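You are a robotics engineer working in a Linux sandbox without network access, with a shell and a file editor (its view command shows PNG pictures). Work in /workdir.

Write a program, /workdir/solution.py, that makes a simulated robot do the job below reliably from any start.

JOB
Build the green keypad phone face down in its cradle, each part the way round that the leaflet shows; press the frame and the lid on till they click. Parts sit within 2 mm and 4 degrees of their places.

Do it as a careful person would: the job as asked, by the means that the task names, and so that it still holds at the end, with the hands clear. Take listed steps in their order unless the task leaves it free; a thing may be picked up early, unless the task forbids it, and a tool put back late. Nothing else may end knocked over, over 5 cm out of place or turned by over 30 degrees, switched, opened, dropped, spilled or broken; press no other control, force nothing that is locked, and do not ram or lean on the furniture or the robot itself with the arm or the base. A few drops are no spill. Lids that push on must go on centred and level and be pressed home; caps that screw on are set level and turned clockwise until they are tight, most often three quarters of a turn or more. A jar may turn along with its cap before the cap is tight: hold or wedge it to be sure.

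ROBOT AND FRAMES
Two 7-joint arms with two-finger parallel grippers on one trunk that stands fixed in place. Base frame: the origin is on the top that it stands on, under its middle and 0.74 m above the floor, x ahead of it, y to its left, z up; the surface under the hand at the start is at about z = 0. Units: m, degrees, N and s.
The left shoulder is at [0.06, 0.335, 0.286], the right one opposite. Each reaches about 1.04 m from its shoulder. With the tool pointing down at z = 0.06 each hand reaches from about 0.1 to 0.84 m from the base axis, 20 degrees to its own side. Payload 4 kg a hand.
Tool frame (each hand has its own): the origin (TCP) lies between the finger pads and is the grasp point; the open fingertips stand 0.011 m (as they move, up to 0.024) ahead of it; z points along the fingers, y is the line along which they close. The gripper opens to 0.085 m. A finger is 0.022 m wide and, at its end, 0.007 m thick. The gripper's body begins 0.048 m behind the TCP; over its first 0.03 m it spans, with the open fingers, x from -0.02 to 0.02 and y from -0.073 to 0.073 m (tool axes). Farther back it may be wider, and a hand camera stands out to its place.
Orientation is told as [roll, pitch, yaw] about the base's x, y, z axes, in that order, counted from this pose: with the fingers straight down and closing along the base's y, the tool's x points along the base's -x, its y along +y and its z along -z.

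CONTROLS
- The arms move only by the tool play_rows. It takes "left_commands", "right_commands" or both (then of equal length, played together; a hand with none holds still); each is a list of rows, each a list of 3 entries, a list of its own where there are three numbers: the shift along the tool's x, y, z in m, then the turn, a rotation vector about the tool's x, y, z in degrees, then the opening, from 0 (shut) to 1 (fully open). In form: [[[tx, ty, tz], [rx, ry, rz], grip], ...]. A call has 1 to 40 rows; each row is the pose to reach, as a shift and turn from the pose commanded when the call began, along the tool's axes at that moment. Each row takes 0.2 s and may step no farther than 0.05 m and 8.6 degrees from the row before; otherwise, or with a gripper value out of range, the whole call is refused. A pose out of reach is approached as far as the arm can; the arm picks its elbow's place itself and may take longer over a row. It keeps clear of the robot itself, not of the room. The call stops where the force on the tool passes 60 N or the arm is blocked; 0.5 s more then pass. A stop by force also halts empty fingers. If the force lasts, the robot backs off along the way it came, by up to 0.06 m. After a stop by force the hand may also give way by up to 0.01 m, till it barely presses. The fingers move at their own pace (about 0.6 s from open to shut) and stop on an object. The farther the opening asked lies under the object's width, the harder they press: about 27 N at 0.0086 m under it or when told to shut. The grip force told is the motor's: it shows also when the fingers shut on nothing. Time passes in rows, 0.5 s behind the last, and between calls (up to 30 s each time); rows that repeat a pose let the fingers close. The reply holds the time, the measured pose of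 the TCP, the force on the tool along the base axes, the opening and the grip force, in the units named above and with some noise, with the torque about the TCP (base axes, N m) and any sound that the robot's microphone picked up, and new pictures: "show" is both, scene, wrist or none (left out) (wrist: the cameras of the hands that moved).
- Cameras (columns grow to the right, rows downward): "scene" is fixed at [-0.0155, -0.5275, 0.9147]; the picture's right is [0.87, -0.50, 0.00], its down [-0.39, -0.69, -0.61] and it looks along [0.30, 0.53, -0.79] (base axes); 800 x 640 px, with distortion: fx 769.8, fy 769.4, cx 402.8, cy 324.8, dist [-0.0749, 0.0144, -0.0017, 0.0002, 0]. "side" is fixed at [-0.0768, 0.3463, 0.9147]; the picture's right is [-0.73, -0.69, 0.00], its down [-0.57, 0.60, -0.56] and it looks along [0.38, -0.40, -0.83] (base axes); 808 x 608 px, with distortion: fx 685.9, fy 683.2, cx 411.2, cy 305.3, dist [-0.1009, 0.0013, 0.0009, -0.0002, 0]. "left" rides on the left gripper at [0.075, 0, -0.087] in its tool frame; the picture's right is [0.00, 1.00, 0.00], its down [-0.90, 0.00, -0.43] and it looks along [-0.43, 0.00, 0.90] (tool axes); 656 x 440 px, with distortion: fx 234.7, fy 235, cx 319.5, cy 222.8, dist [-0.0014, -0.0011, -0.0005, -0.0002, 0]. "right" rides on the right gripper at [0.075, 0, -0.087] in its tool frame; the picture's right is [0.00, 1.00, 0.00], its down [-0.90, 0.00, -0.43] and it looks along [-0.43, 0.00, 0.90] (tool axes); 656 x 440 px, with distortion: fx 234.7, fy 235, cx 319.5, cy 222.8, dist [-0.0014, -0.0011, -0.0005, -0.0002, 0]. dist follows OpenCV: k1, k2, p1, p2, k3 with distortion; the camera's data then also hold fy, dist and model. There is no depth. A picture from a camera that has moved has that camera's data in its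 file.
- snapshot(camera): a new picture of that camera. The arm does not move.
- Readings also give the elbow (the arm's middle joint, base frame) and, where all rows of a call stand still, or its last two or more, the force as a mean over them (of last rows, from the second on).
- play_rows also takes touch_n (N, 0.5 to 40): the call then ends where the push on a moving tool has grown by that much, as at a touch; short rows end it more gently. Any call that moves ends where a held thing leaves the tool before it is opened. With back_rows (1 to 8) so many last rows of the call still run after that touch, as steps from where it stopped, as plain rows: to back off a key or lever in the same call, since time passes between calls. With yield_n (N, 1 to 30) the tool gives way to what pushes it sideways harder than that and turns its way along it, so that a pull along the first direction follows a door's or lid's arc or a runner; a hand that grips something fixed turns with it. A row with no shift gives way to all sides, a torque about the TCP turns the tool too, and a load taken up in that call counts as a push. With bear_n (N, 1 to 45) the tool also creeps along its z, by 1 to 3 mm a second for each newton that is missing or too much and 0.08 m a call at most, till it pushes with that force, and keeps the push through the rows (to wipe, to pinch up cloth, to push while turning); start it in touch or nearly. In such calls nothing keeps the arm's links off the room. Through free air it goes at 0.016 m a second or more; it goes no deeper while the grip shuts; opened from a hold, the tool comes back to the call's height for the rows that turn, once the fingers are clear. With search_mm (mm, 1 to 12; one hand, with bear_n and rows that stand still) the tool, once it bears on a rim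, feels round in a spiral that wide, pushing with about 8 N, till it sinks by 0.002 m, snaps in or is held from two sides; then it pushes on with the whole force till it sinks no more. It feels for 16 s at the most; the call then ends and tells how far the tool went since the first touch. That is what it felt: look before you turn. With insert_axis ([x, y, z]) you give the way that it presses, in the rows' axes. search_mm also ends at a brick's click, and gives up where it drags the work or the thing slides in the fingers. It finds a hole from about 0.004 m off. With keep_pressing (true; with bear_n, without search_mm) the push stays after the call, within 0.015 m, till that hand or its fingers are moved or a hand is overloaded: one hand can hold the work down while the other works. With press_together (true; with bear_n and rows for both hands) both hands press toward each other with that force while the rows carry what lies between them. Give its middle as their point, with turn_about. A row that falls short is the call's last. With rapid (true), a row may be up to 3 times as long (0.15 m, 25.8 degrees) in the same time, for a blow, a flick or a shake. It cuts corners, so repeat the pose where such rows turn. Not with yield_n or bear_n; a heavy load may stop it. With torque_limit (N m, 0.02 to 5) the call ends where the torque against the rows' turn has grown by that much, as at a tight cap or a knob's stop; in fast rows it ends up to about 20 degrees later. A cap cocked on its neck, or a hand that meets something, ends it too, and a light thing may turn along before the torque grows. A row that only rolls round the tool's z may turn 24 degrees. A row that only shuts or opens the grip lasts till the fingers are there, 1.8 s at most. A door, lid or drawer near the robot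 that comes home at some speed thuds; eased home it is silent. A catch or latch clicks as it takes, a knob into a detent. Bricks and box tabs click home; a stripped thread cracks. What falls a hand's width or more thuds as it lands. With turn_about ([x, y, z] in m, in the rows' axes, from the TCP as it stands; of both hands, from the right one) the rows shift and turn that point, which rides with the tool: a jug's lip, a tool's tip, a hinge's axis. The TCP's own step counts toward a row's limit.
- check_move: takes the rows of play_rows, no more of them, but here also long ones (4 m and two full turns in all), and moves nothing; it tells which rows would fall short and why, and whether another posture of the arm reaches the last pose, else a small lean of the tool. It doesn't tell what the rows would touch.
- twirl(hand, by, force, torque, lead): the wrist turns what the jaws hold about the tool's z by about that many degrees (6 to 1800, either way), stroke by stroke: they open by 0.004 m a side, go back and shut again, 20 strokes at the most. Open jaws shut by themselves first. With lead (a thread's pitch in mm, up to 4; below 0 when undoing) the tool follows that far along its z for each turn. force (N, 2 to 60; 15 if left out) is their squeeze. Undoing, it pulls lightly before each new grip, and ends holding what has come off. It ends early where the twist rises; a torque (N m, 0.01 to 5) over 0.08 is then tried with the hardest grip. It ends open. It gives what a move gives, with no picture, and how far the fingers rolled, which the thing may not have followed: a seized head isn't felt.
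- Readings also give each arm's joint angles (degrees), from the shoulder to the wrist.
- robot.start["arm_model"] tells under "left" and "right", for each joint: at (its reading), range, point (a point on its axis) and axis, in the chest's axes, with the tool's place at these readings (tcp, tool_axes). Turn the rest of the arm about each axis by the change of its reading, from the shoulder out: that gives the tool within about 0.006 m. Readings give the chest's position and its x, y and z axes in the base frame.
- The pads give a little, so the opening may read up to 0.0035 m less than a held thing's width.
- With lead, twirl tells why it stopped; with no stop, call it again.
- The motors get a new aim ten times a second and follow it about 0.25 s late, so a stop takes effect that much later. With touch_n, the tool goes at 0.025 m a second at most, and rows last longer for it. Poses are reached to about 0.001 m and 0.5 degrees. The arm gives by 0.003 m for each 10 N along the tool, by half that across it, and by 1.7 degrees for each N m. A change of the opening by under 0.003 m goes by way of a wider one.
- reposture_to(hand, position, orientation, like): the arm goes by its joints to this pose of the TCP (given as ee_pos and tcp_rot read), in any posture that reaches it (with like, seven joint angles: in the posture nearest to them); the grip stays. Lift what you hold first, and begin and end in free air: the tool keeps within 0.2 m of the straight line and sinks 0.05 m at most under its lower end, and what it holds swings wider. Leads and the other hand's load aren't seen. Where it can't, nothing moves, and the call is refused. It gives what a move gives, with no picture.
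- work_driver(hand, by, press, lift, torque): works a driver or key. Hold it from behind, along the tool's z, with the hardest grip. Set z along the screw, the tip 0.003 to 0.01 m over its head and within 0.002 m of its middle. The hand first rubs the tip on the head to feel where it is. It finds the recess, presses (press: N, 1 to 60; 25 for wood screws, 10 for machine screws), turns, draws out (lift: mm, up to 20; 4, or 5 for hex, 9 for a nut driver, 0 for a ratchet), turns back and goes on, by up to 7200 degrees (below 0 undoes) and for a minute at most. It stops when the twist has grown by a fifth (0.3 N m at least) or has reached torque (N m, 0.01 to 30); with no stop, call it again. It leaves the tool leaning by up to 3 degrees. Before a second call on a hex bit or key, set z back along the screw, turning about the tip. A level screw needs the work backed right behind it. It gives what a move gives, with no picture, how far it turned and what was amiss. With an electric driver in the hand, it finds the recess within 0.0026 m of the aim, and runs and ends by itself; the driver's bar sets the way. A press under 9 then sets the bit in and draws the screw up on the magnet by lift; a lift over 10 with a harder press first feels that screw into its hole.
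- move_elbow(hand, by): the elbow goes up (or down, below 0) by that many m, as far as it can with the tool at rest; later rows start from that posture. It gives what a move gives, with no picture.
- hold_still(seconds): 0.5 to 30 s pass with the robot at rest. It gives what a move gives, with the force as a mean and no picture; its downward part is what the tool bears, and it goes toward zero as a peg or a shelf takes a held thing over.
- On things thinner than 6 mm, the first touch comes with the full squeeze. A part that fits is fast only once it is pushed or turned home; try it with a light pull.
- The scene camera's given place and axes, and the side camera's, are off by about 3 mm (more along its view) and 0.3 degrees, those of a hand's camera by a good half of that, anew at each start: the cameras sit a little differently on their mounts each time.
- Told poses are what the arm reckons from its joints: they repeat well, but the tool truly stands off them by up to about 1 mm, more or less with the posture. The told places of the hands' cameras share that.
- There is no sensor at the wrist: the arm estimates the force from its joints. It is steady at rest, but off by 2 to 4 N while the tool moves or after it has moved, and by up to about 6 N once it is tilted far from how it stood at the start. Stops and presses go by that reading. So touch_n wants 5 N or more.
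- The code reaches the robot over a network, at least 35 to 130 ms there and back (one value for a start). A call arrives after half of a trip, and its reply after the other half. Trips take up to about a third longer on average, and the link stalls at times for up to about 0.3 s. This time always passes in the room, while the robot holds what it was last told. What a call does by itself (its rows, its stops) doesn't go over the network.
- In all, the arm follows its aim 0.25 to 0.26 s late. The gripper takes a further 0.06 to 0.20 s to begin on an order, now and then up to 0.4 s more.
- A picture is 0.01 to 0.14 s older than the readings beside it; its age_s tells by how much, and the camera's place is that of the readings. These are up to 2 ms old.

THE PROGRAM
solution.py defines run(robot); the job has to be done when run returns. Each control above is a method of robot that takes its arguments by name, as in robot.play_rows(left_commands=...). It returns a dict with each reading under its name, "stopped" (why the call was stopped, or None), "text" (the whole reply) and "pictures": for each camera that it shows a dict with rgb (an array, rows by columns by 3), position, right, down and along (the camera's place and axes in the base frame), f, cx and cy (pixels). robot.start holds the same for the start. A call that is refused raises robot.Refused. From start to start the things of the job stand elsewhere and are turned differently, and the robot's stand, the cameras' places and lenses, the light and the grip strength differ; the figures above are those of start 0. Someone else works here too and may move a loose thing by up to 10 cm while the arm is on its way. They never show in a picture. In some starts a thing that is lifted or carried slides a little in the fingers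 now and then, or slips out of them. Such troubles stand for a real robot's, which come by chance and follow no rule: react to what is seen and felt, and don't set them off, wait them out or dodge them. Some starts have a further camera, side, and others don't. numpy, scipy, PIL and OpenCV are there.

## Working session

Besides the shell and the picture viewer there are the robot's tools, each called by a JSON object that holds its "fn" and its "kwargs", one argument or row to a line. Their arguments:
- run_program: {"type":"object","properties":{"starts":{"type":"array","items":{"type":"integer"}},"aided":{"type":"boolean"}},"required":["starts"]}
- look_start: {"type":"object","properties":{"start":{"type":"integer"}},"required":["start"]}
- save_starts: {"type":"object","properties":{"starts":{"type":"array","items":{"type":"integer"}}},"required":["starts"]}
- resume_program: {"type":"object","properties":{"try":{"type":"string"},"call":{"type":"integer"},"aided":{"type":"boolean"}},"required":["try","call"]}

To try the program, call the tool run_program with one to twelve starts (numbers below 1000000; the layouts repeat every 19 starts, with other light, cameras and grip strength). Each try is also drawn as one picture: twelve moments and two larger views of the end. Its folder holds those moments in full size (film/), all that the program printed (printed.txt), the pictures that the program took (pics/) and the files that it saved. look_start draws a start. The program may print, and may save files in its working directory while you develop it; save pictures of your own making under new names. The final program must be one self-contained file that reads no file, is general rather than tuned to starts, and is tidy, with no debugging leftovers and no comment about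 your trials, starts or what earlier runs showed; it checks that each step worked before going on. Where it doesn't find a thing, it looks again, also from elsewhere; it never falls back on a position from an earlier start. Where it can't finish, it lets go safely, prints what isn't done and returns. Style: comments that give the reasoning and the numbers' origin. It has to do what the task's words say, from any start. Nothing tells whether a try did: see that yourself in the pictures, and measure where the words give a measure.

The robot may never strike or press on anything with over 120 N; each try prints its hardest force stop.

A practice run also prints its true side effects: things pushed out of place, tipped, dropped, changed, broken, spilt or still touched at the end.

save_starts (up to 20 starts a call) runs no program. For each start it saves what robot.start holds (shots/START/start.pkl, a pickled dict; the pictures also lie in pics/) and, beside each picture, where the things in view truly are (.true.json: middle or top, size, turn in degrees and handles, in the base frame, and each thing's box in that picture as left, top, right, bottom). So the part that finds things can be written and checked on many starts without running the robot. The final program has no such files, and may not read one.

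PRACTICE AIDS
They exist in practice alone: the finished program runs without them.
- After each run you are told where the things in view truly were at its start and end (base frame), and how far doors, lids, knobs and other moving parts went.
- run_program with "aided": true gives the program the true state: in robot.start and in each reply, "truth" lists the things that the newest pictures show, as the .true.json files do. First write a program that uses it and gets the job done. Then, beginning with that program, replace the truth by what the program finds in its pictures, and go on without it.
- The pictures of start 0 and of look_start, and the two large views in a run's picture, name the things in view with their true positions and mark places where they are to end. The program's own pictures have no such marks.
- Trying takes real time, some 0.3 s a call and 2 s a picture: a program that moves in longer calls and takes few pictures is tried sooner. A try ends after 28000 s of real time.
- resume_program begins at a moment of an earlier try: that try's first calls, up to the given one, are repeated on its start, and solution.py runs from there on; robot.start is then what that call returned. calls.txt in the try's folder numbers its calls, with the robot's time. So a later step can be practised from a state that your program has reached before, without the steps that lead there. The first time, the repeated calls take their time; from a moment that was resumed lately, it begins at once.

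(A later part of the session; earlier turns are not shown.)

```bash
cd /workdir; cat src/20_models.py src/30_vision.py
```

```text
# ------------------------------------------------------------------ what the things look like

# A paint is a box in the colour space of View: lightness, red over green, blue over yellow.
# The boxes hold what the hand cameras show of each surface in light and shade, once the mat is balanced.
PAINTS = {
    "black": ((3.0, 4.35), (-0.10, 0.08), (-0.05, 0.20)),
    "glass": ((3.0, 4.60), (-0.30, 0.04), (-0.05, 0.20)),   # black that mirrors, amid green
    "dark": ((3.0, 4.50), (-0.04, 0.16), (-0.25, 0.12)),    # a narrow black into which gold or copper bleeds
    "jet": ((3.0, 4.05), (-0.04, 0.16), (-0.25, 0.12)),     # darker than anything else is in the hand's shadow
    "slate": ((3.9, 4.65), (-0.04, 0.04), (-0.02, 0.07)),
    "cream": ((4.9, 5.62), (0.00, 0.07), (-0.18, -0.07)),
    "white": ((4.8, 5.62), (-0.01, 0.06), (-0.07, 0.00)),
    "green": ((3.6, 5.00), (-0.80, -0.42), (-0.08, 0.03)),
    "blue": ((4.2, 5.00), (-0.48, -0.12), (0.20, 0.75)),
    "gold": ((4.5, 5.55), (0.08, 0.27), (-0.75, -0.28)),
    "orange": ((4.2, 5.20), (0.27, 0.58), (-1.30, -0.55)),
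    "copper": ((4.2, 5.05), (0.18, 0.42), (-0.80, -0.25)),
    "red": ((4.1, 5.00), (0.42, 1.10), (-0.60, -0.15)),
    "pale": ((4.8, 5.62), (-0.01, 0.25), (-0.15, 0.02)),   # a small bright patch into which red bleeds
    "paper": ((4.3, 5.62), (-0.01, 0.07), (-0.14, -0.02)),
    "board": ((4.6, 5.50), (-0.085, -0.025), (0.05, 0.15)),
    "mat": ((4.4, 5.30), (-0.27, -0.17), (0.01, 0.09)),
}

SLACK = np.array([0.2, 0.06, 0.06])   # in each channel, a difference that is just clear to see

# A face is a prism over an outline (anticlockwise), from one height to another; a print has no thickness.
Face = collections.namedtuple("Face", "outline low top paint")
# Samples of edges: foot and top of the wall, the directions outward and along, the paints on both sides, and
# whether the edge belongs to a narrow stripe, which a rough pose would mistake for its neighbour.
Edges = collections.namedtuple("Edges", "low top normal tangent inside outside narrow")


def alike(paint, other):
    return all(a[0] < b[1] and b[0] < a[1] for a, b in zip(PAINTS[paint], PAINTS[other]))


def box(u0, u1, v0, v1, corner=0.0):
    centres = [(u1 - corner, v1 - corner), (u0 + corner, v1 - corner), (u0 + corner, v0 + corner),
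               (u1 - corner, v0 + corner)]
    angles = np.radians(np.linspace(0, 90, 7 if corner else 1))
    return np.vstack([np.add(centre, corner * np.c_[np.cos(angles + k * np.pi / 2), np.sin(angles + k * np.pi / 2)])
                      for k, centre in enumerate(centres)])


def disc(u, v, radius):
    angles = np.linspace(0, 2 * np.pi, 48, endpoint=False)
    return np.c_[u + radius * np.cos(angles), v + radius * np.sin(angles)]


def along(outline, spacing):
    """Evenly spaced points on an outline with their outward normals."""
    legs = np.roll(outline, -1, axis=0) - outline
    lengths = np.linalg.norm(legs, axis=1)
    ends = np.cumsum(lengths)
    count = max(8, int(ends[-1] / spacing))
    runs = (np.arange(count) + 0.5) / count * ends[-1]
    index = np.searchsorted(ends, runs)
    direction = legs[index] / lengths[index, None]
    points = outline[index] + direction * (runs - ends[index] + lengths[index])[:, None]
    return points, direction[:, ::-1] * (1, -1)


class Model:
    """A thing as its body and the faces on it, in its own frame: u toward the phone's top end, v across, z up
    from its underside. From these come probes (spots of known paint) and edge samples."""

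    def __init__(self, name, faces, height=None):
        self.name, self.faces = name, faces
        self.body = faces[0]
        self.length, self.width = np.ptp(self.body.outline, axis=0)
        self.height = height or max(face.top for face in faces)
        self.small = self.length < 30
        self.rim = np.pad(along(self.body.outline, 3)[0], ((0, 0), (0, 1)))   # points round its underside
        self.sample_edges()
        self.place_probes()

    def uppermost(self, point, below):
        """The number of the last face before this one that covers the point, or -1."""
        covering = [index for index, face in enumerate(self.faces[:below])
                    if cv2.pointPolygonTest(face.outline.astype(np.float32), tuple(map(float, point)), False) > 0]
        return covering[-1] if covering else -1

    def sample_edges(self):
        samples = []
        for index, face in enumerate(self.faces):
            narrow = not self.small and np.ptp(face.outline, axis=0).min() < 3
            for point, normal in zip(*along(face.outline, 0.7 if self.small else 1.5)):
                if self.uppermost(point - 0.5 * normal, len(self.faces)) == index:
                    under = self.uppermost(point + 0.7 * normal, index)
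                    samples.append(((*point, face.low), (*point, face.top), (*normal, 0), (-normal[1], normal[0], 0),
                                    face.paint or "", under >= 0 and self.faces[under].paint or "", narrow))
        self.edges = Edges(*map(np.array, zip(*samples)))

    def place_probes(self):
        """Groups of spots: one for each paint, and a ring round the body where its paint must not be.

        Colours bleed by about two pixels, so the spots keep 3 mm from borders where there is room for that."""
        cell = 0.25
        origin = self.body.outline.min(axis=0) - 1
        paints = np.zeros((np.ptp(self.body.outline, axis=0)[::-1] / cell + 9).astype(int), np.uint8)
        names = [None] + list(dict.fromkeys(face.paint for face in self.faces if face.paint))
        for face in self.faces:
            cv2.fillPoly(paints, [np.round((face.outline - origin) / cell).astype(np.int32)], names.index(face.paint))
        points, normals = along(self.body.outline, (self.length + self.width) / 12)
        around = "jet" if self.body.paint == "dark" else self.body.paint
        self.probes = [(around, False, points + (2.5 if self.small else 3.5) * normals)]
        for number, paint in enumerate(names[1:], 1):
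            depth = cv2.distanceTransform((paints == number).astype(np.uint8), cv2.DIST_L2, 5) * cell
            spots = np.argwhere(depth >= min(3.0, 0.7 * depth.max()))[:, ::-1] * cell + origin
            chosen = [spots[0]]
            gaps = np.full(len(spots), np.inf)
            for _ in range(10 if self.small or number > 1 else 28):   # each as far as can be from those before
                gaps = np.minimum(gaps, np.linalg.norm(spots - chosen[-1], axis=1))
                chosen.append(spots[gaps.argmax()])
            self.probes.append((paint, True, np.array(chosen)))


def printed(outline, height, paint):
    return Face(outline, height, height, paint)


def block(name, length, width, height, paint):
    return Model(name, [Face(box(-length / 2, length / 2, -width / 2, width / 2), 0, height, paint)])


# All sizes were measured in close pictures from the hand cameras.
PHONE = box(-63, 63, -27, 27, 7)
CRADLE = Model("cradle", [
    Face(box(-82.15, 82.15, -41.9, 41.9, 7), -12, 0, "cream"),
    printed(np.array([[80, 0], [70, 10], [70, -10]], float), 0.3, "red")])
SHELL = Model("front shell", [
    Face(PHONE, 0, 3.4, "green"),
    printed(box(-0.3, 43.5, -17.9, 17.9, 1), 1.5, "glass"),
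    printed(box(-49.9, -8.8, -19.8, 19.8, 3), 1.5, None)], height=8.4)
EARPIECE = Model("earpiece", [
    Face(box(-9, 9, -4.5, 4.5, 2), 0, 2.8, "dark"),
    printed(box(-5.5, 5.5, -3.05, 3.05, 2.5), 3.2, "gold")])
DISPLAY = Model("display", [
    Face(box(-25, 25, -19.9, 19.9), 0, 3, "white"),
    printed(box(-24.8, -10.8, -12, 12), 3.4, "orange")])
KEYPAD = Model("keypad", [
    Face(box(-23, 23, -22, 22, 2.5), 0, 3, "white"),
    printed(box(17.3, 21.2, -15, 15), 3.3, "blue")]
    + [printed(disc(u, v, 1.5), 3.2, None) for u in (-19, -11, -3, 5, 13) for v in (-13, 0, 13)])
LOGIC_BOARD = Model("logic board", [
    Face(np.array([(60.3, 17.5), (53.3, 17.5), (53.3, 24.45), (-53.3, 24.45), (-53.3, 17.5), (-60.3, 17.5),
                   (-60.3, -17.5), (-53.3, -17.5), (-53.3, -24.45), (53.3, -24.45), (53.3, -17.5), (60.3, -17.5)]),
         0, 1.7, "blue"),
    printed(box(-47.5, -21.6, 0.5, 17.3, 1), 2.8, "gold"),
    printed(box(-1.8, 22.1, -12.9, 12.9, 1), 5, "white")])
FRAME = Model("middle frame", [Face(PHONE, 0, 7, "slate")]
              + [printed(box(-0.6, 4.5, v - 1.25, v + 1.25), 7.3, "gold") for v in (-6, -10, -14)], height=12)
MOTOR = Model("vibration motor", [
    Face(box(-8, 8, -3.5, 3.5, 1), 0, 5.7, "red"),
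    printed(box(-4.1, 4.1, -2.05, 2.05), 6, "pale")])
CAMERA = Model("square camera", [
    Face(box(-5.5, 5.5, -5.5, 5.5, 1), 0, 4.8, "copper"),
    printed(disc(0, 0, 4.35), 6, "dark")])
LOUDSPEAKER = Model("loudspeaker", [
    Face(disc(0, 0, 10), 0, 5.7, "white"),
    printed(disc(0, 0, 7.85), 6, "black")])
BATTERY = Model("battery", [
    Face(box(-28, 28, -19, 19, 1.5), 0, 6, "cream"),
    printed(box(19, 27.8, -18.8, 18.8), 6, "red")])
LID = Model("lid", [Face(PHONE, 0, 9, "green"), printed(disc(50.2, 0, 6.65), 9.2, "glass")]
            + [printed(box(u - 0.9, u + 0.9, -18, 18), 9, None) for u in range(-50, -15, 5)])


# ------------------------------------------------------------------ finding things in the hand cameras

FULL_OPENING = 85.0
# A hand camera's told place in the tool frame; its axes are the picture's right, its down and the line of sight.
TOLD_MOUNT = shift(75, 0, -87.5) @ turn(y=-25.5) @ turn(z=90)
MAT_COLOUR = np.array([92.0, 120.0, 112.0])   # the mat in neutral light; each camera is balanced to it


def tip_reach(opening):
    """How far the fingertips stand ahead of the TCP: they swing on 57 mm links (fitted to touches on a plate)."""
    return 24.4 - 57.15 + np.sqrt(57.15 ** 2 - (opening / 2 - 5.5) ** 2)


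def colour_gain(pictures):
    """What to multiply a camera's colours by. The mat is the commonest greenish surface above the fingers."""
    pixels = np.vstack([picture["rgb"][:250].reshape(-1, 3) for picture in pictures]) + 4.0
    red, blue = np.log(pixels[:, 0] / pixels[:, 1]), np.log(pixels[:, 2] / pixels[:, 1])
    on_mat = (-0.5 < red) & (red < -0.12) & (-0.25 < blue) & (blue < 0.12) & (pixels[:, 1] > 45)
    return MAT_COLOUR / (np.median(pixels[on_mat], axis=0) - 4) if on_mat.any() else np.ones(3)


def corners(xs, ys, zs):
    return np.array(list(itertools.product(xs, ys, zs)), float)


def sample(image, pixels):
    pixels = pixels.astype(np.float32)
    return cv2.remap(image, pixels[..., 0], pixels[..., 1], cv2.INTER_LINEAR, borderMode=cv2.BORDER_REPLICATE)


class View:
    """One picture of a hand camera with the pose of its hand."""

    def __init__(self, picture, tool, opening, mount, gain):
        self.picture, self.tool = picture, tool
        self.camera = tool @ mount
        self.image = cv2.GaussianBlur((picture["rgb"] * gain).astype(np.float32), (0, 0), 0.6)
        # In logarithms shade changes only the lightness; the 20 keeps the grain of dark pixels down.
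        red, green, blue = np.moveaxis(np.log(self.image + 20), 2, 0)
        self.colour = (red + green + blue) / 3, red - green, blue - (red + green) / 2
        self.maps = {}
        self.hidden = np.zeros(red.shape, np.uint8)
        self.hide_hand(opening)

    def project(self, points):
        x, y, depth = np.moveaxis(apply(np.linalg.inv(self.camera), points), -1, 0)
        x, y = x / np.maximum(depth, 1), y / np.maximum(depth, 1)
        k1, k2, p1, p2, k3 = self.picture.get("dist", np.zeros(5))
        r2 = np.minimum(x * x + y * y, 4)
        stretch = 1 + r2 * (k1 + r2 * (k2 + r2 * k3))
        column = (x * stretch + 2 * p1 * x * y + p2 * (r2 + 2 * x * x)) * self.picture["f"]
        row = (y * stretch + 2 * p2 * x * y + p1 * (r2 + 2 * y * y)) * self.picture.get("fy", self.picture["f"])
        return np.stack([column + self.picture["cx"], row + self.picture["cy"]], axis=-1)

    def frame_edge(self, pose, points, tangents, normals):
        """Where edge samples lie in the picture, and the directions along and outward there."""
        pixels, ahead, outside = (self.project(apply(pose, points + 0.1 * step)) for step in (0, tangents, normals))
        lengthwise = (ahead - pixels) / (np.linalg.norm(ahead - pixels, axis=1, keepdims=True) + 1e-9)
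        across = lengthwise[:, ::-1] * (-1, 1)
        return pixels, lengthwise, across * np.sign(((outside - pixels) * across).sum(axis=1, keepdims=True))

    def hull(self, pose, points):
        """A mask of what a convex solid covers in the picture."""
        mask = np.zeros_like(self.hidden)
        pixels = np.clip(self.project(apply(pose, points)), -5000, 5000)
        return cv2.fillConvexPoly(mask, cv2.convexHull(np.round(pixels).astype(np.int32)), 1)

    def hide_hand(self, opening):
        half, tip = opening / 2, tip_reach(opening)
        solids = [corners((-20, 20), (-34, 34), (-70, -48))]
        for sign in (1, -1):
            pad = corners((-11.5, 11.5), (sign * half, sign * (half + 8)), (tip - 38, tip))
            knuckle = corners((-15, 15), (sign * (half + 4), sign * (half + 24)), (tip - 52, tip - 30))
            root = corners((-20, 20), (sign * 24, sign * 66), (-62, -56))
            solids += [pad, np.vstack([knuckle, corners((-9, 9), (sign * (half + 10),), (tip - 8,))]),
                       np.vstack([knuckle, root])]
        for solid in solids:
            self.hidden |= self.hull(self.tool, solid)

    def without(self, *things):
        """The same view with these things (model, pose) counted as being in the way."""
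        view = copy.copy(self)
        for model, pose in things:
            solid = [(*point, z) for point in model.body.outline for z in (0, model.height)]
            view.hidden = view.hidden | self.hull(pose, solid)
        return view

    def sees(self, pixels, margin=1):
        hidden = cv2.dilate(self.hidden, np.ones((2 * margin + 1,) * 2, np.uint8))
        hidden = cv2.copyMakeBorder(hidden[4:-4, 4:-4], 4, 4, 4, 4, cv2.BORDER_CONSTANT, value=1)
        return sample(hidden, pixels[None] if pixels.ndim == 2 else pixels).reshape(pixels.shape[:-1]) == 0

    def unlike(self, paint, pixels):
        """For each pixel: 0 where the colour is this paint's, rising to 1 where it is clearly another."""
        if paint not in self.maps:
            distance = sum(((channel - np.clip(channel, *limits)) / slack) ** 2
                           for channel, limits, slack in zip(self.colour, PAINTS[paint], SLACK))
            self.maps[paint] = np.round(255 * distance / (1 + distance)).astype(np.uint8)   # bytes save memory
        return sample(self.maps[paint], pixels) / np.float32(255)


def grid(pose, count, step):
    """Points in a pose's xy plane, count steps each way from its origin."""
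    ticks = np.arange(-count, count + 1) * step
    us, vs = np.meshgrid(ticks, ticks, indexing="ij")
    return apply(pose, np.stack([us, vs, np.zeros_like(us)], axis=-1))


def paint_maps(views, points, paints):
    """How unlike each paint the points look, as a mean over the views that show them; 0.5 where none does."""
    pixels = [view.project(points) for view in views]
    shown = [view.sees(spots).astype(np.float32) for view, spots in zip(views, pixels)]
    return {paint: (sum(seen * view.unlike(paint, spots) for view, spots, seen in zip(views, pixels, shown))
                    + 0.005) / (sum(shown) + 0.01) for paint in paints}


def search(model, views, guess, reach, angles, step, allowed=None):
    """Slide and turn the model's probes in the plane of the guess; the best misfit (0 to 1) and its pose."""
    pad = int((np.hypot(model.length, model.width) / 2 + 4) / step) + 1
    count = int(reach / step)
    points = grid(guess @ shift(z=model.body.top), count + pad, step)
    maps = {}
    for paint, unlike in paint_maps(views, points, {group[0] for group in model.probes}).items():
        maps[paint, True], maps[paint, False] = unlike, 1 - unlike
    size = 2 * count + 1
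    barred = np.zeros((size, size), np.float32)
    if allowed:
        barred += ~allowed(points[pad:-pad, pad:-pad])
    best = np.inf, guess
    for angle in angles:
        rotation = turn(z=angle)
        total = barred.copy()
        for paint, wanted, spots in model.probes:
            cells = np.round(spots @ rotation[:2, :2].T / step).astype(int) + pad
            misfit = sum(maps[paint, wanted][i:i + size, j:j + size] for i, j in cells) / len(cells)
            total += misfit ** 2 / len(model.probes)   # squared, so that no group can be made up for by the others
        i, j = np.unravel_index(total.argmin(), total.shape)
        if total[i, j] < best[0] ** 2:
            best = float(total[i, j]) ** 0.5, guess @ shift((i - count) * step, (j - count) * step) @ rotation
    return best


def find_patches(views, paint, plane, reach, step):
    """Compact patches of a paint in a pose's xy plane: the pose of each (its y along the longer side) and its sides."""
    count = int(reach / step)
    unlike = paint_maps(views, grid(plane, count, step), [paint])[paint]
    mask = cv2.morphologyEx((unlike < 0.4).astype(np.uint8), cv2.MORPH_OPEN, np.ones((3, 3)))
    for contour in cv2.findContours(mask.T.copy(), cv2.RETR_EXTERNAL, cv2.CHAIN_APPROX_NONE)[0]:
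        middle, size, angle = cv2.minAreaRect(contour)
        if cv2.contourArea(cv2.convexHull(contour)) > 0.6 * size[0] * size[1]:
            place = shift(*(np.array(middle) - count) * step) @ turn(z=angle + 90 * (size[0] > size[1]))
            yield plane @ place, *(np.sort(size) + 1) * step


def find_tumbled(part, view, plane, reach, step, slack):
    """Pose and sides of each patch that may be a small part on its back or side: of its body's paint, as large as a
    face that it can stand on (or up to slack larger), and sharply set off all round, which a shadow is not."""
    sizes = part.length, part.width, part.height
    faces = [(a, b) for a, b, c in itertools.permutations(sizes) if a <= b and c < 4 * a]
    for pose, short, long in find_patches([view], part.body.paint, plane, reach, step):
        if any(0.7 * a < short < a + slack and 0.7 * b < long < b + slack for a, b in faces):
            # With well rounded corners the same outline serves for a disc and for a block.
            points, normals = along(box(-short / 2, short / 2, -long / 2, long / 2, 0.45 * short), 1.5)
            rings = np.pad([points - 1.5 * normals, points + 2.5 * normals], ((0, 0), (0, 0), (0, 1)))
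            inner, outer = sample(np.dstack(view.colour), view.project(apply(pose, rings))) / SLACK
            if np.percentile(np.linalg.norm(inner - outer, axis=1), 30) > 2:
                yield pose, short, long


def find_back(part, view, plane, reach, step=0.5):
    """The misfit and pose of a small part on its back whose paint runs on into its ground, so that it makes no patch
    of its own. Its outline is still a step in colour all round, larger than the unevenness within."""
    pad, count = int((part.length / 2 + 4) / step), int(reach / step)
    size, points = 2 * count + 1, grid(plane, count + pad, step)
    colour = cv2.GaussianBlur(sample(np.dstack(view.colour), view.project(points)), (0, 0), 1.5) / SLACK
    unlike = paint_maps([view], points, [part.body.paint])[part.body.paint]
    rim, normals = along(part.body.outline, 2)

    def ring(image, angle, outward):   # what the image holds beside each point of the rim, for all places at once
        cells = np.round((rim + outward * normals) @ turn(z=angle)[:2, :2].T / step).astype(int) + pad
        return np.array([image[i:i + size, j:j + size] for i, j in cells])

    finds = []
    for angle in np.arange(0, 180, 7.5):
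        inner = ring(colour, angle, -1.5)
        grain = 0.1 + inner.var(axis=0).sum(axis=-1)
        contrast = ((inner - ring(colour, angle, 1.2)) ** 2).sum(axis=-1)
        misfit = (grain / (grain + contrast) + ring(unlike, angle, -2)).mean(axis=0)
        i, j = np.unravel_index(misfit.argmin(), misfit.shape)
        finds.append((misfit[i, j], plane @ shift((i - count) * step, (j - count) * step) @ turn(z=angle)))
    return min(finds, key=lambda find: find[0])


def match_edges(edges, pose, view, reach):
    """Look across each visible edge sample for the picture's edge, up to reach pixels off.

    Returns the samples (model frame), their normals in the picture, the pixels found, a weight (0: none found) and
    whether each has to show: the outline of a dark body may be lost in shadow."""
    pixels, tangent, normal = view.frame_edge(pose, edges.top, edges.tangent, edges.normal)
    # Where a wall shows, its top, its foot and its shadow lie side by side and cannot be told apart.
    wall = ((view.project(apply(pose, edges.low)) - pixels) * normal).sum(axis=1)
    offsets = np.arange(-reach - 2, reach + 2.01, 0.5)
    line = pixels[:, None] + offsets[:, None] * normal[:, None]
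    profile = sum(sample(view.image, line + side * tangent[:, None]) for side in (-0.8, 0, 0.8)) / 3
    slope = np.linalg.norm(profile[:, 2:] - profile[:, :-2], axis=2)[:, 2:-2]   # at offsets[3:-3]
    # Crossing outward, the inside paint has to end or the outside paint has to begin.
    change = np.zeros_like(slope)
    for paints, sign in ((edges.inside, 1), (edges.outside, -1)):
        for paint in set(paints) - {""}:
            unlike = view.unlike(paint, line[paints == paint])
            change[paints == paint] += sign * (unlike[:, 6:] - unlike[:, :-6])
    peaks = (slope[:, 1:-1] >= slope[:, :-2]) & (slope[:, 1:-1] > slope[:, 2:])
    sharpness = slope - cv2.erode(slope, np.ones((1, 9), np.uint8))   # a shadow's rim is soft
    merit = peaks * sharpness[:, 1:-1] ** 0.75 * np.clip(change[:, 1:-1] + 0.3, 0, 0.8)
    merit *= np.exp(-0.5 * (offsets[4:-4] / reach) ** 2)
    at, rows = merit.argmax(axis=1), np.arange(len(pixels))
    before, peak, after = (slope[rows, at + k] for k in range(3))
    offset = offsets[4 + at] + 0.25 * (before - after) / np.minimum(before - 2 * peak + after, -1e-6)
    weight = np.clip((peak - 3) / 12, 0, 1) * np.clip(change[rows, at + 1] * 2 + 0.3, 0, 1) * peaks[rows, at]
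    used = view.sees(pixels, 3) & (wall < 0.5) & ~(edges.narrow & (reach > 2))
    plain = (edges.inside != "dark") | (edges.outside != "")
    return [column[used] for column in (edges.top, normal, pixels + offset[:, None] * normal, weight, plain)]


def nudged(pose, step):
    return pose @ shift(*step[:3]) @ turn(*step[3:])


def fit(edges, views, pose, spread, prior=None, rough=4):
    """Bring the edges onto the pictures' edges, from a pose that is up to rough pixels off. The pose is also drawn
    toward the prior one (else the first), with this spread along and about its own axes.

    Returns the pose and the share of the visible edge that was found there."""
    prior, spread = pose if prior is None else prior, np.array(spread, float)
    for reach in (rough, rough, 3, 2, 2):
        tolerance = reach if reach > 2 else 1.0
        matches = [(view, *match_edges(edges, pose, view, reach)) for view in views]
        weight, plain = (np.concatenate([match[index] for match in matches]) for index in (4, 5))
        if weight[plain].sum() < 8:
            return pose, 0.0

        def misses(pose):
            return np.concatenate([((view.project(apply(pose, points)) - found) * normal).sum(axis=1)
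                                   for view, points, normal, found, _, _ in matches])

        for _ in range(3):
            miss = misses(pose)
            slopes = np.array([(misses(nudged(pose, step)) - miss) / 0.01 for step in np.eye(6) * 0.01]).T
            trust = weight * np.clip(1 - (miss / tolerance) ** 2, 0, 1) ** 2
            # Neighbouring samples err alike: a picture counts as 20 measurements, each good to 0.25 pixels.
            trust *= 20 * len(views) / len(miss) / 0.25 ** 2
            drift = between(prior, pose)
            drift = np.r_[drift[:3, 3], rotvec(drift)]
            system = slopes.T @ (slopes * trust[:, None]) + np.diag(spread ** -2)
            pose = nudged(pose, np.linalg.solve(system, -slopes.T @ (trust * miss) - drift / spread ** 2))
    return pose, float(np.mean(((abs(misses(pose)) < 0.8) & (weight > 0.1))[plain]))


def best_fit(edges, views, starts, spread, rough):
    """The best supported fit from several starts. A second round takes up the fine edges that the first passed by."""
    best = starts[0], 0.0
    for start in starts:
        first = fit(edges, views, start, spread, rough=rough)
        best = max(best, first, fit(edges, views, first[0], spread, rough=3), key=lambda found: found[1])
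        if best[1] > 0.9:
            break
    return best


def find_mount(views):
    """The camera's true place on its hand, from views with the fingers wide open.

    The hand stands still in its camera's pictures, so in their mean it is sharp against a blur. Five of its edges
    on each side (tool frame, dark on the inside) are slid until they lie on the strongest contrast."""
    tip, samples = tip_reach(FULL_OPENING), []
    for side in (1, -1):
        y = side * FULL_OPENING / 2
        for start, end, outward in (
                ((-10, y, tip - 26), (-10, y, tip - 5), (-1, 0, 0)),                            # pad's far edge
                ((-6, y, tip - 0.3), (6, y, tip - 0.3), (0, 0, 1)),                             # its tip
                ((11, y + 2 * side, tip - 34), (11, y + 2 * side, tip - 4), (0, side, 0)),      # rubber on metal
                ((11, y + 3 * side, tip - 36.8), (11, y + 6 * side, tip - 36.8), (0, 0, 1)),    # metal's rear end
                ((10.8, 9 * side, -48.8), (10.8, 14 * side, -48.8), (0, 0, 1))):                # the body's front
            samples += [(point, np.subtract(end, start) / 100, outward) for point in np.linspace(start, end, 10)]
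    points, tangents, normals = map(np.array, zip(*samples))
    view, grey = views[0], np.mean([view.image.mean(axis=2) for view in views], axis=0)
    across = view.frame_edge(view.tool, points, tangents, normals)[2]
    offset = np.zeros(3)
    for step in (0.55, 0.12, 0.03):   # the first grid spans 5.5 mm each way, over three times the usual error
        trials = offset + corners(*[np.arange(-10, 11) * step] * 3)
        pixels = view.project(apply(view.tool, points + trials[:, None]))
        contrast = sample(grey, pixels + 0.8 * across) - sample(grey, pixels - 0.8 * across)
        offset = trials[(np.sign(contrast) * np.sqrt(abs(contrast))).mean(axis=1).argmax()]
    return shift(*-offset) @ TOLD_MOUNT


def find_leaflet(views, cradle):
    """The leaflet's foot as the line x = a + b y: mat or a parts board lie before it and paper behind it."""
    ys = cradle[1, 3] + np.arange(-200, 201, 8)
    xs = cradle[0, 3] + np.arange(60, 300, 2)
    points = corners(xs, ys, [0]).reshape(len(xs), len(ys), 3)
    paper = []
    for view in views:
        pixels = view.project(points)
        paper.append(np.where(view.sees(pixels), 1 - view.unlike("paper", pixels), 0.0))
    paper = np.max(paper, axis=0).astype(np.float32)
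    begins = np.zeros_like(paper)
    begins[4:-4] = sum(paper[4 + k:len(xs) - 4 + k] - paper[4 - k:len(xs) - 4 - k] for k in (1, 2, 3, 4)) / 4
    columns = np.broadcast_to(np.arange(len(ys)), paper.shape)
    lines = []
    for slope in np.arange(-0.3, 0.301, 0.01):
        rows = np.arange(len(xs))[:, None] + slope * (ys - cradle[1, 3]) / 2
        score = sample(begins, np.stack([columns, rows], axis=-1)).mean(axis=1)
        lines.append((score.max(), xs[score.argmax()] - slope * cradle[1, 3], slope))
    return max(lines)
```

```bash
cd /workdir; cat > /tmp/mont.py <<'EOF'
import sys,cv2,numpy as np
d=sys.argv[1]; names=sys.argv[2].split(','); cols=int(sys.argv[3]) if len(sys.argv)>3 else 4
crop=eval(sys.argv[4]) if len(sys.argv)>4 else (160,40,480,340)
sc=float(sys.argv[5]) if len(sys.argv)>5 else 1.4
out=sys.argv[6] if len(sys.argv)>6 else 'a'
import glob
ims=[]
for n in names:
    f=glob.glob(f'/workdir/runs/{d}/pics/{int(n):03d}_*.png')[0]
    im=cv2.imread(f)[crop[1]:crop[3],crop[0]:crop[2]]
    im=cv2.resize(im,None,fx=sc,fy=sc,interpolation=cv2.INTER_CUBIC)
    cv2.putText(im,n,(5,22),0,0.7,(0,255,255),2); ims.append(im)
while len(ims)%cols: ims.append(np.zeros_like(ims[0]))
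cv2.imwrite(f'/workdir/out/{out}.png',np.vstack([np.hstack(ims[i:i+cols]) for i in range(0,len(ims),cols)]))
EOF
python /tmp/mont.py 052_start811 399,409,411,419,421,447,449,459,461,469,471,519,521,533,535,543 4; ls runs/052_start808/pics | grep png | sed 's/_/ /' | sort -n | awk '$1>380 && $1<760' | tr '\n' ' '
```

```text
384 left.png 388 left.png 395 left.png 398 left.png 400 left.png 410 left.png 412 left.png 420 left.png 422 left.png 425 left.png 428 left.png 433 left.png 442 left.png 445 left.png 447 left.png 457 left.png 459 left.png 468 left.png 470 left.png 473 left.png 476 left.png 480 left.png 490 left.png 497 left.png 500 left.png 504 left.png 515 right.png 520 right.png 523 right.png 526 right.png 529 right.png 532 right.png 535 right.png 540 right.png 543 right.png 546 right.png 549 right.png 552 right.png 555 right.png 558 right.png 561 right.png 564 right.png 567 right.png 578 left.png 581 left.png 586 left.png 589 left.png 592 left.png 595 left.png 598 left.png 601 left.png 604 left.png 608 left.png 611 left.png 614 left.png 618 left.png 621 left.png 624 left.png 634 right.png 637 right.png 641 right.png 644 right.png 647 right.png 650 right.png 653 right.png 656 right.png 659 right.png 662 right.png 666 right.png 670 right.png 673 right.png 682 right.png 685 right.png 688 right.png 691 right.png 699 left.png 702 left.png 705 left.png 708 left.png 713 left.png 717 left.png 721 left.png 724 left.png 727 left.png 730 left.png 733 left.png 736 left.png 742 left.png 745 left.png 749 left.png 759 right.png 
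```

View /workdir/out/a.png

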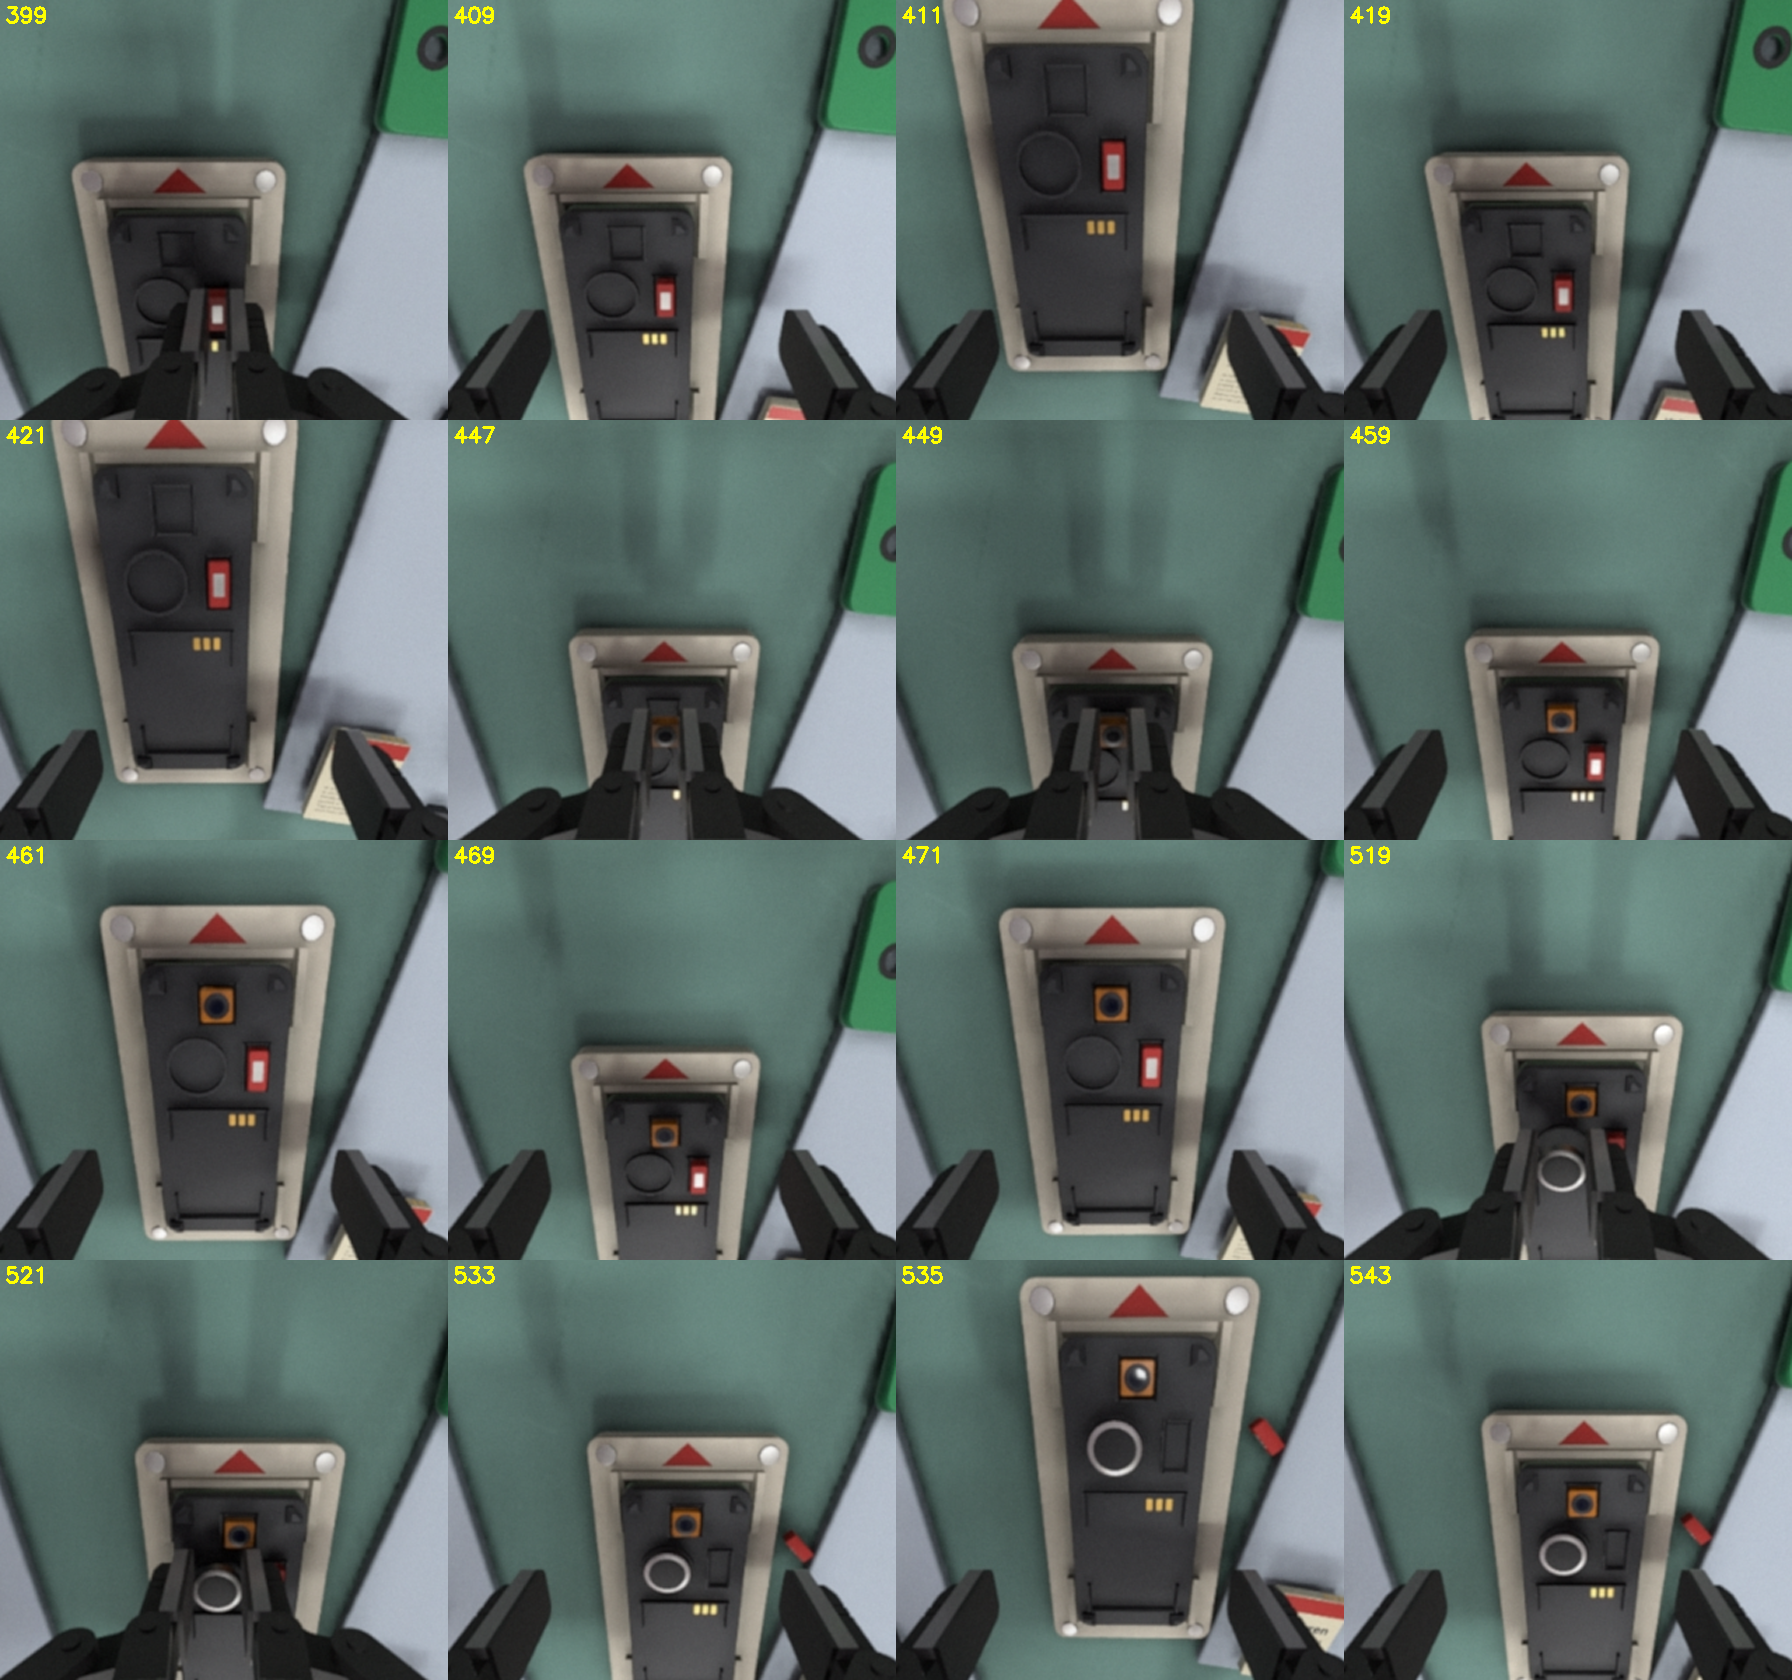

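```bash
cd /workdir; python /tmp/mont.py 052_start811 480,484,499,502,507,516,519,521 4 "(220,130,420,330)" 2.2 a; python /tmp/mont.py 052_start808 476,490,497,500,504,520,523,526,529,532,535,540 3 "(0,0,656,440)" 0.95 b; sed -n '475,500p' runs/052_start808/calls.txt | tr '\n' ';'; cat runs/052_start808/pics/490_left.json; ls dev | tr '\n' ' '
```

```text
475 503.9 s play_rows;476 504.8 s play_rows;477 504.9 s snapshot;478 504.9 s check_move;479 506.4 s play_rows;480 506.4 s snapshot;481 506.5 s check_move;482 507.8 s play_rows;483 507.9 s snapshot;484 510.9 s check_move;485 514.1 s play_rows;486 514.1 s snapshot;487 514.2 s check_move;488 515.1 s play_rows;489 515.2 s snapshot;490 515.6 s check_move;491 516.8 s play_rows;492 516.8 s snapshot;493 518.3 s check_move;494 520.4 s play_rows;495 521.4 s play_rows;496 521.4 s snapshot;497 521.5 s check_move;498 522.4 s play_rows;499 522.5 s snapshot;500 523.0 s check_move;{"position": [0.308, -0.1145, 0.153], "right": [0.0018, -1.0, 0.0024], "down": [-0.9074, -0.0007, 0.4203], "along": [-0.4203, -0.0029, -0.9074], "f": 234.7, "cx": 319.5, "cy": 222.8, "fy": 235.0, "dist": [-0.0014, -0.0011, -0.0005, -0.0002, 0], "model": "radial", "age_s": 0.032}ba.py base.py c1.py c2.py cal1.py col.py collect.py data.py e1.py e2.py e3.py e4.py e5.py ed.py f1.py f2.py f3.py g1.py g2.py g3.py g4.py g5.py g6.py g7.py g8.py h1.py h2.py hook.py k1.py k2.py k3.py k4.py kin0.py lib.py lint.py m1.py m2.py m3.py m4.py m5.py mc.py meas.py mkset.py n1.py o1.py o2.py o3.py o4.py o5.py o6.py o7.py p1.py p2.py p3.py q1.py q2.py q3.py q4.py q5.py q6.py r1.py r2.py r3.py r4.py r5.py r6.py r7.py r8.py r9.py rep.py s1.py salv.py short.py slim.py solution_v5_final.py solution_v6_final.py t1.py v1.py v2.py v3.py w1.py w2.py w3.py x_dragtest.py x_drop.py x_ear.py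 x_ear2.py x_flip.py x_grip.py x_mix.py x_pocket.py x_res.py 
```

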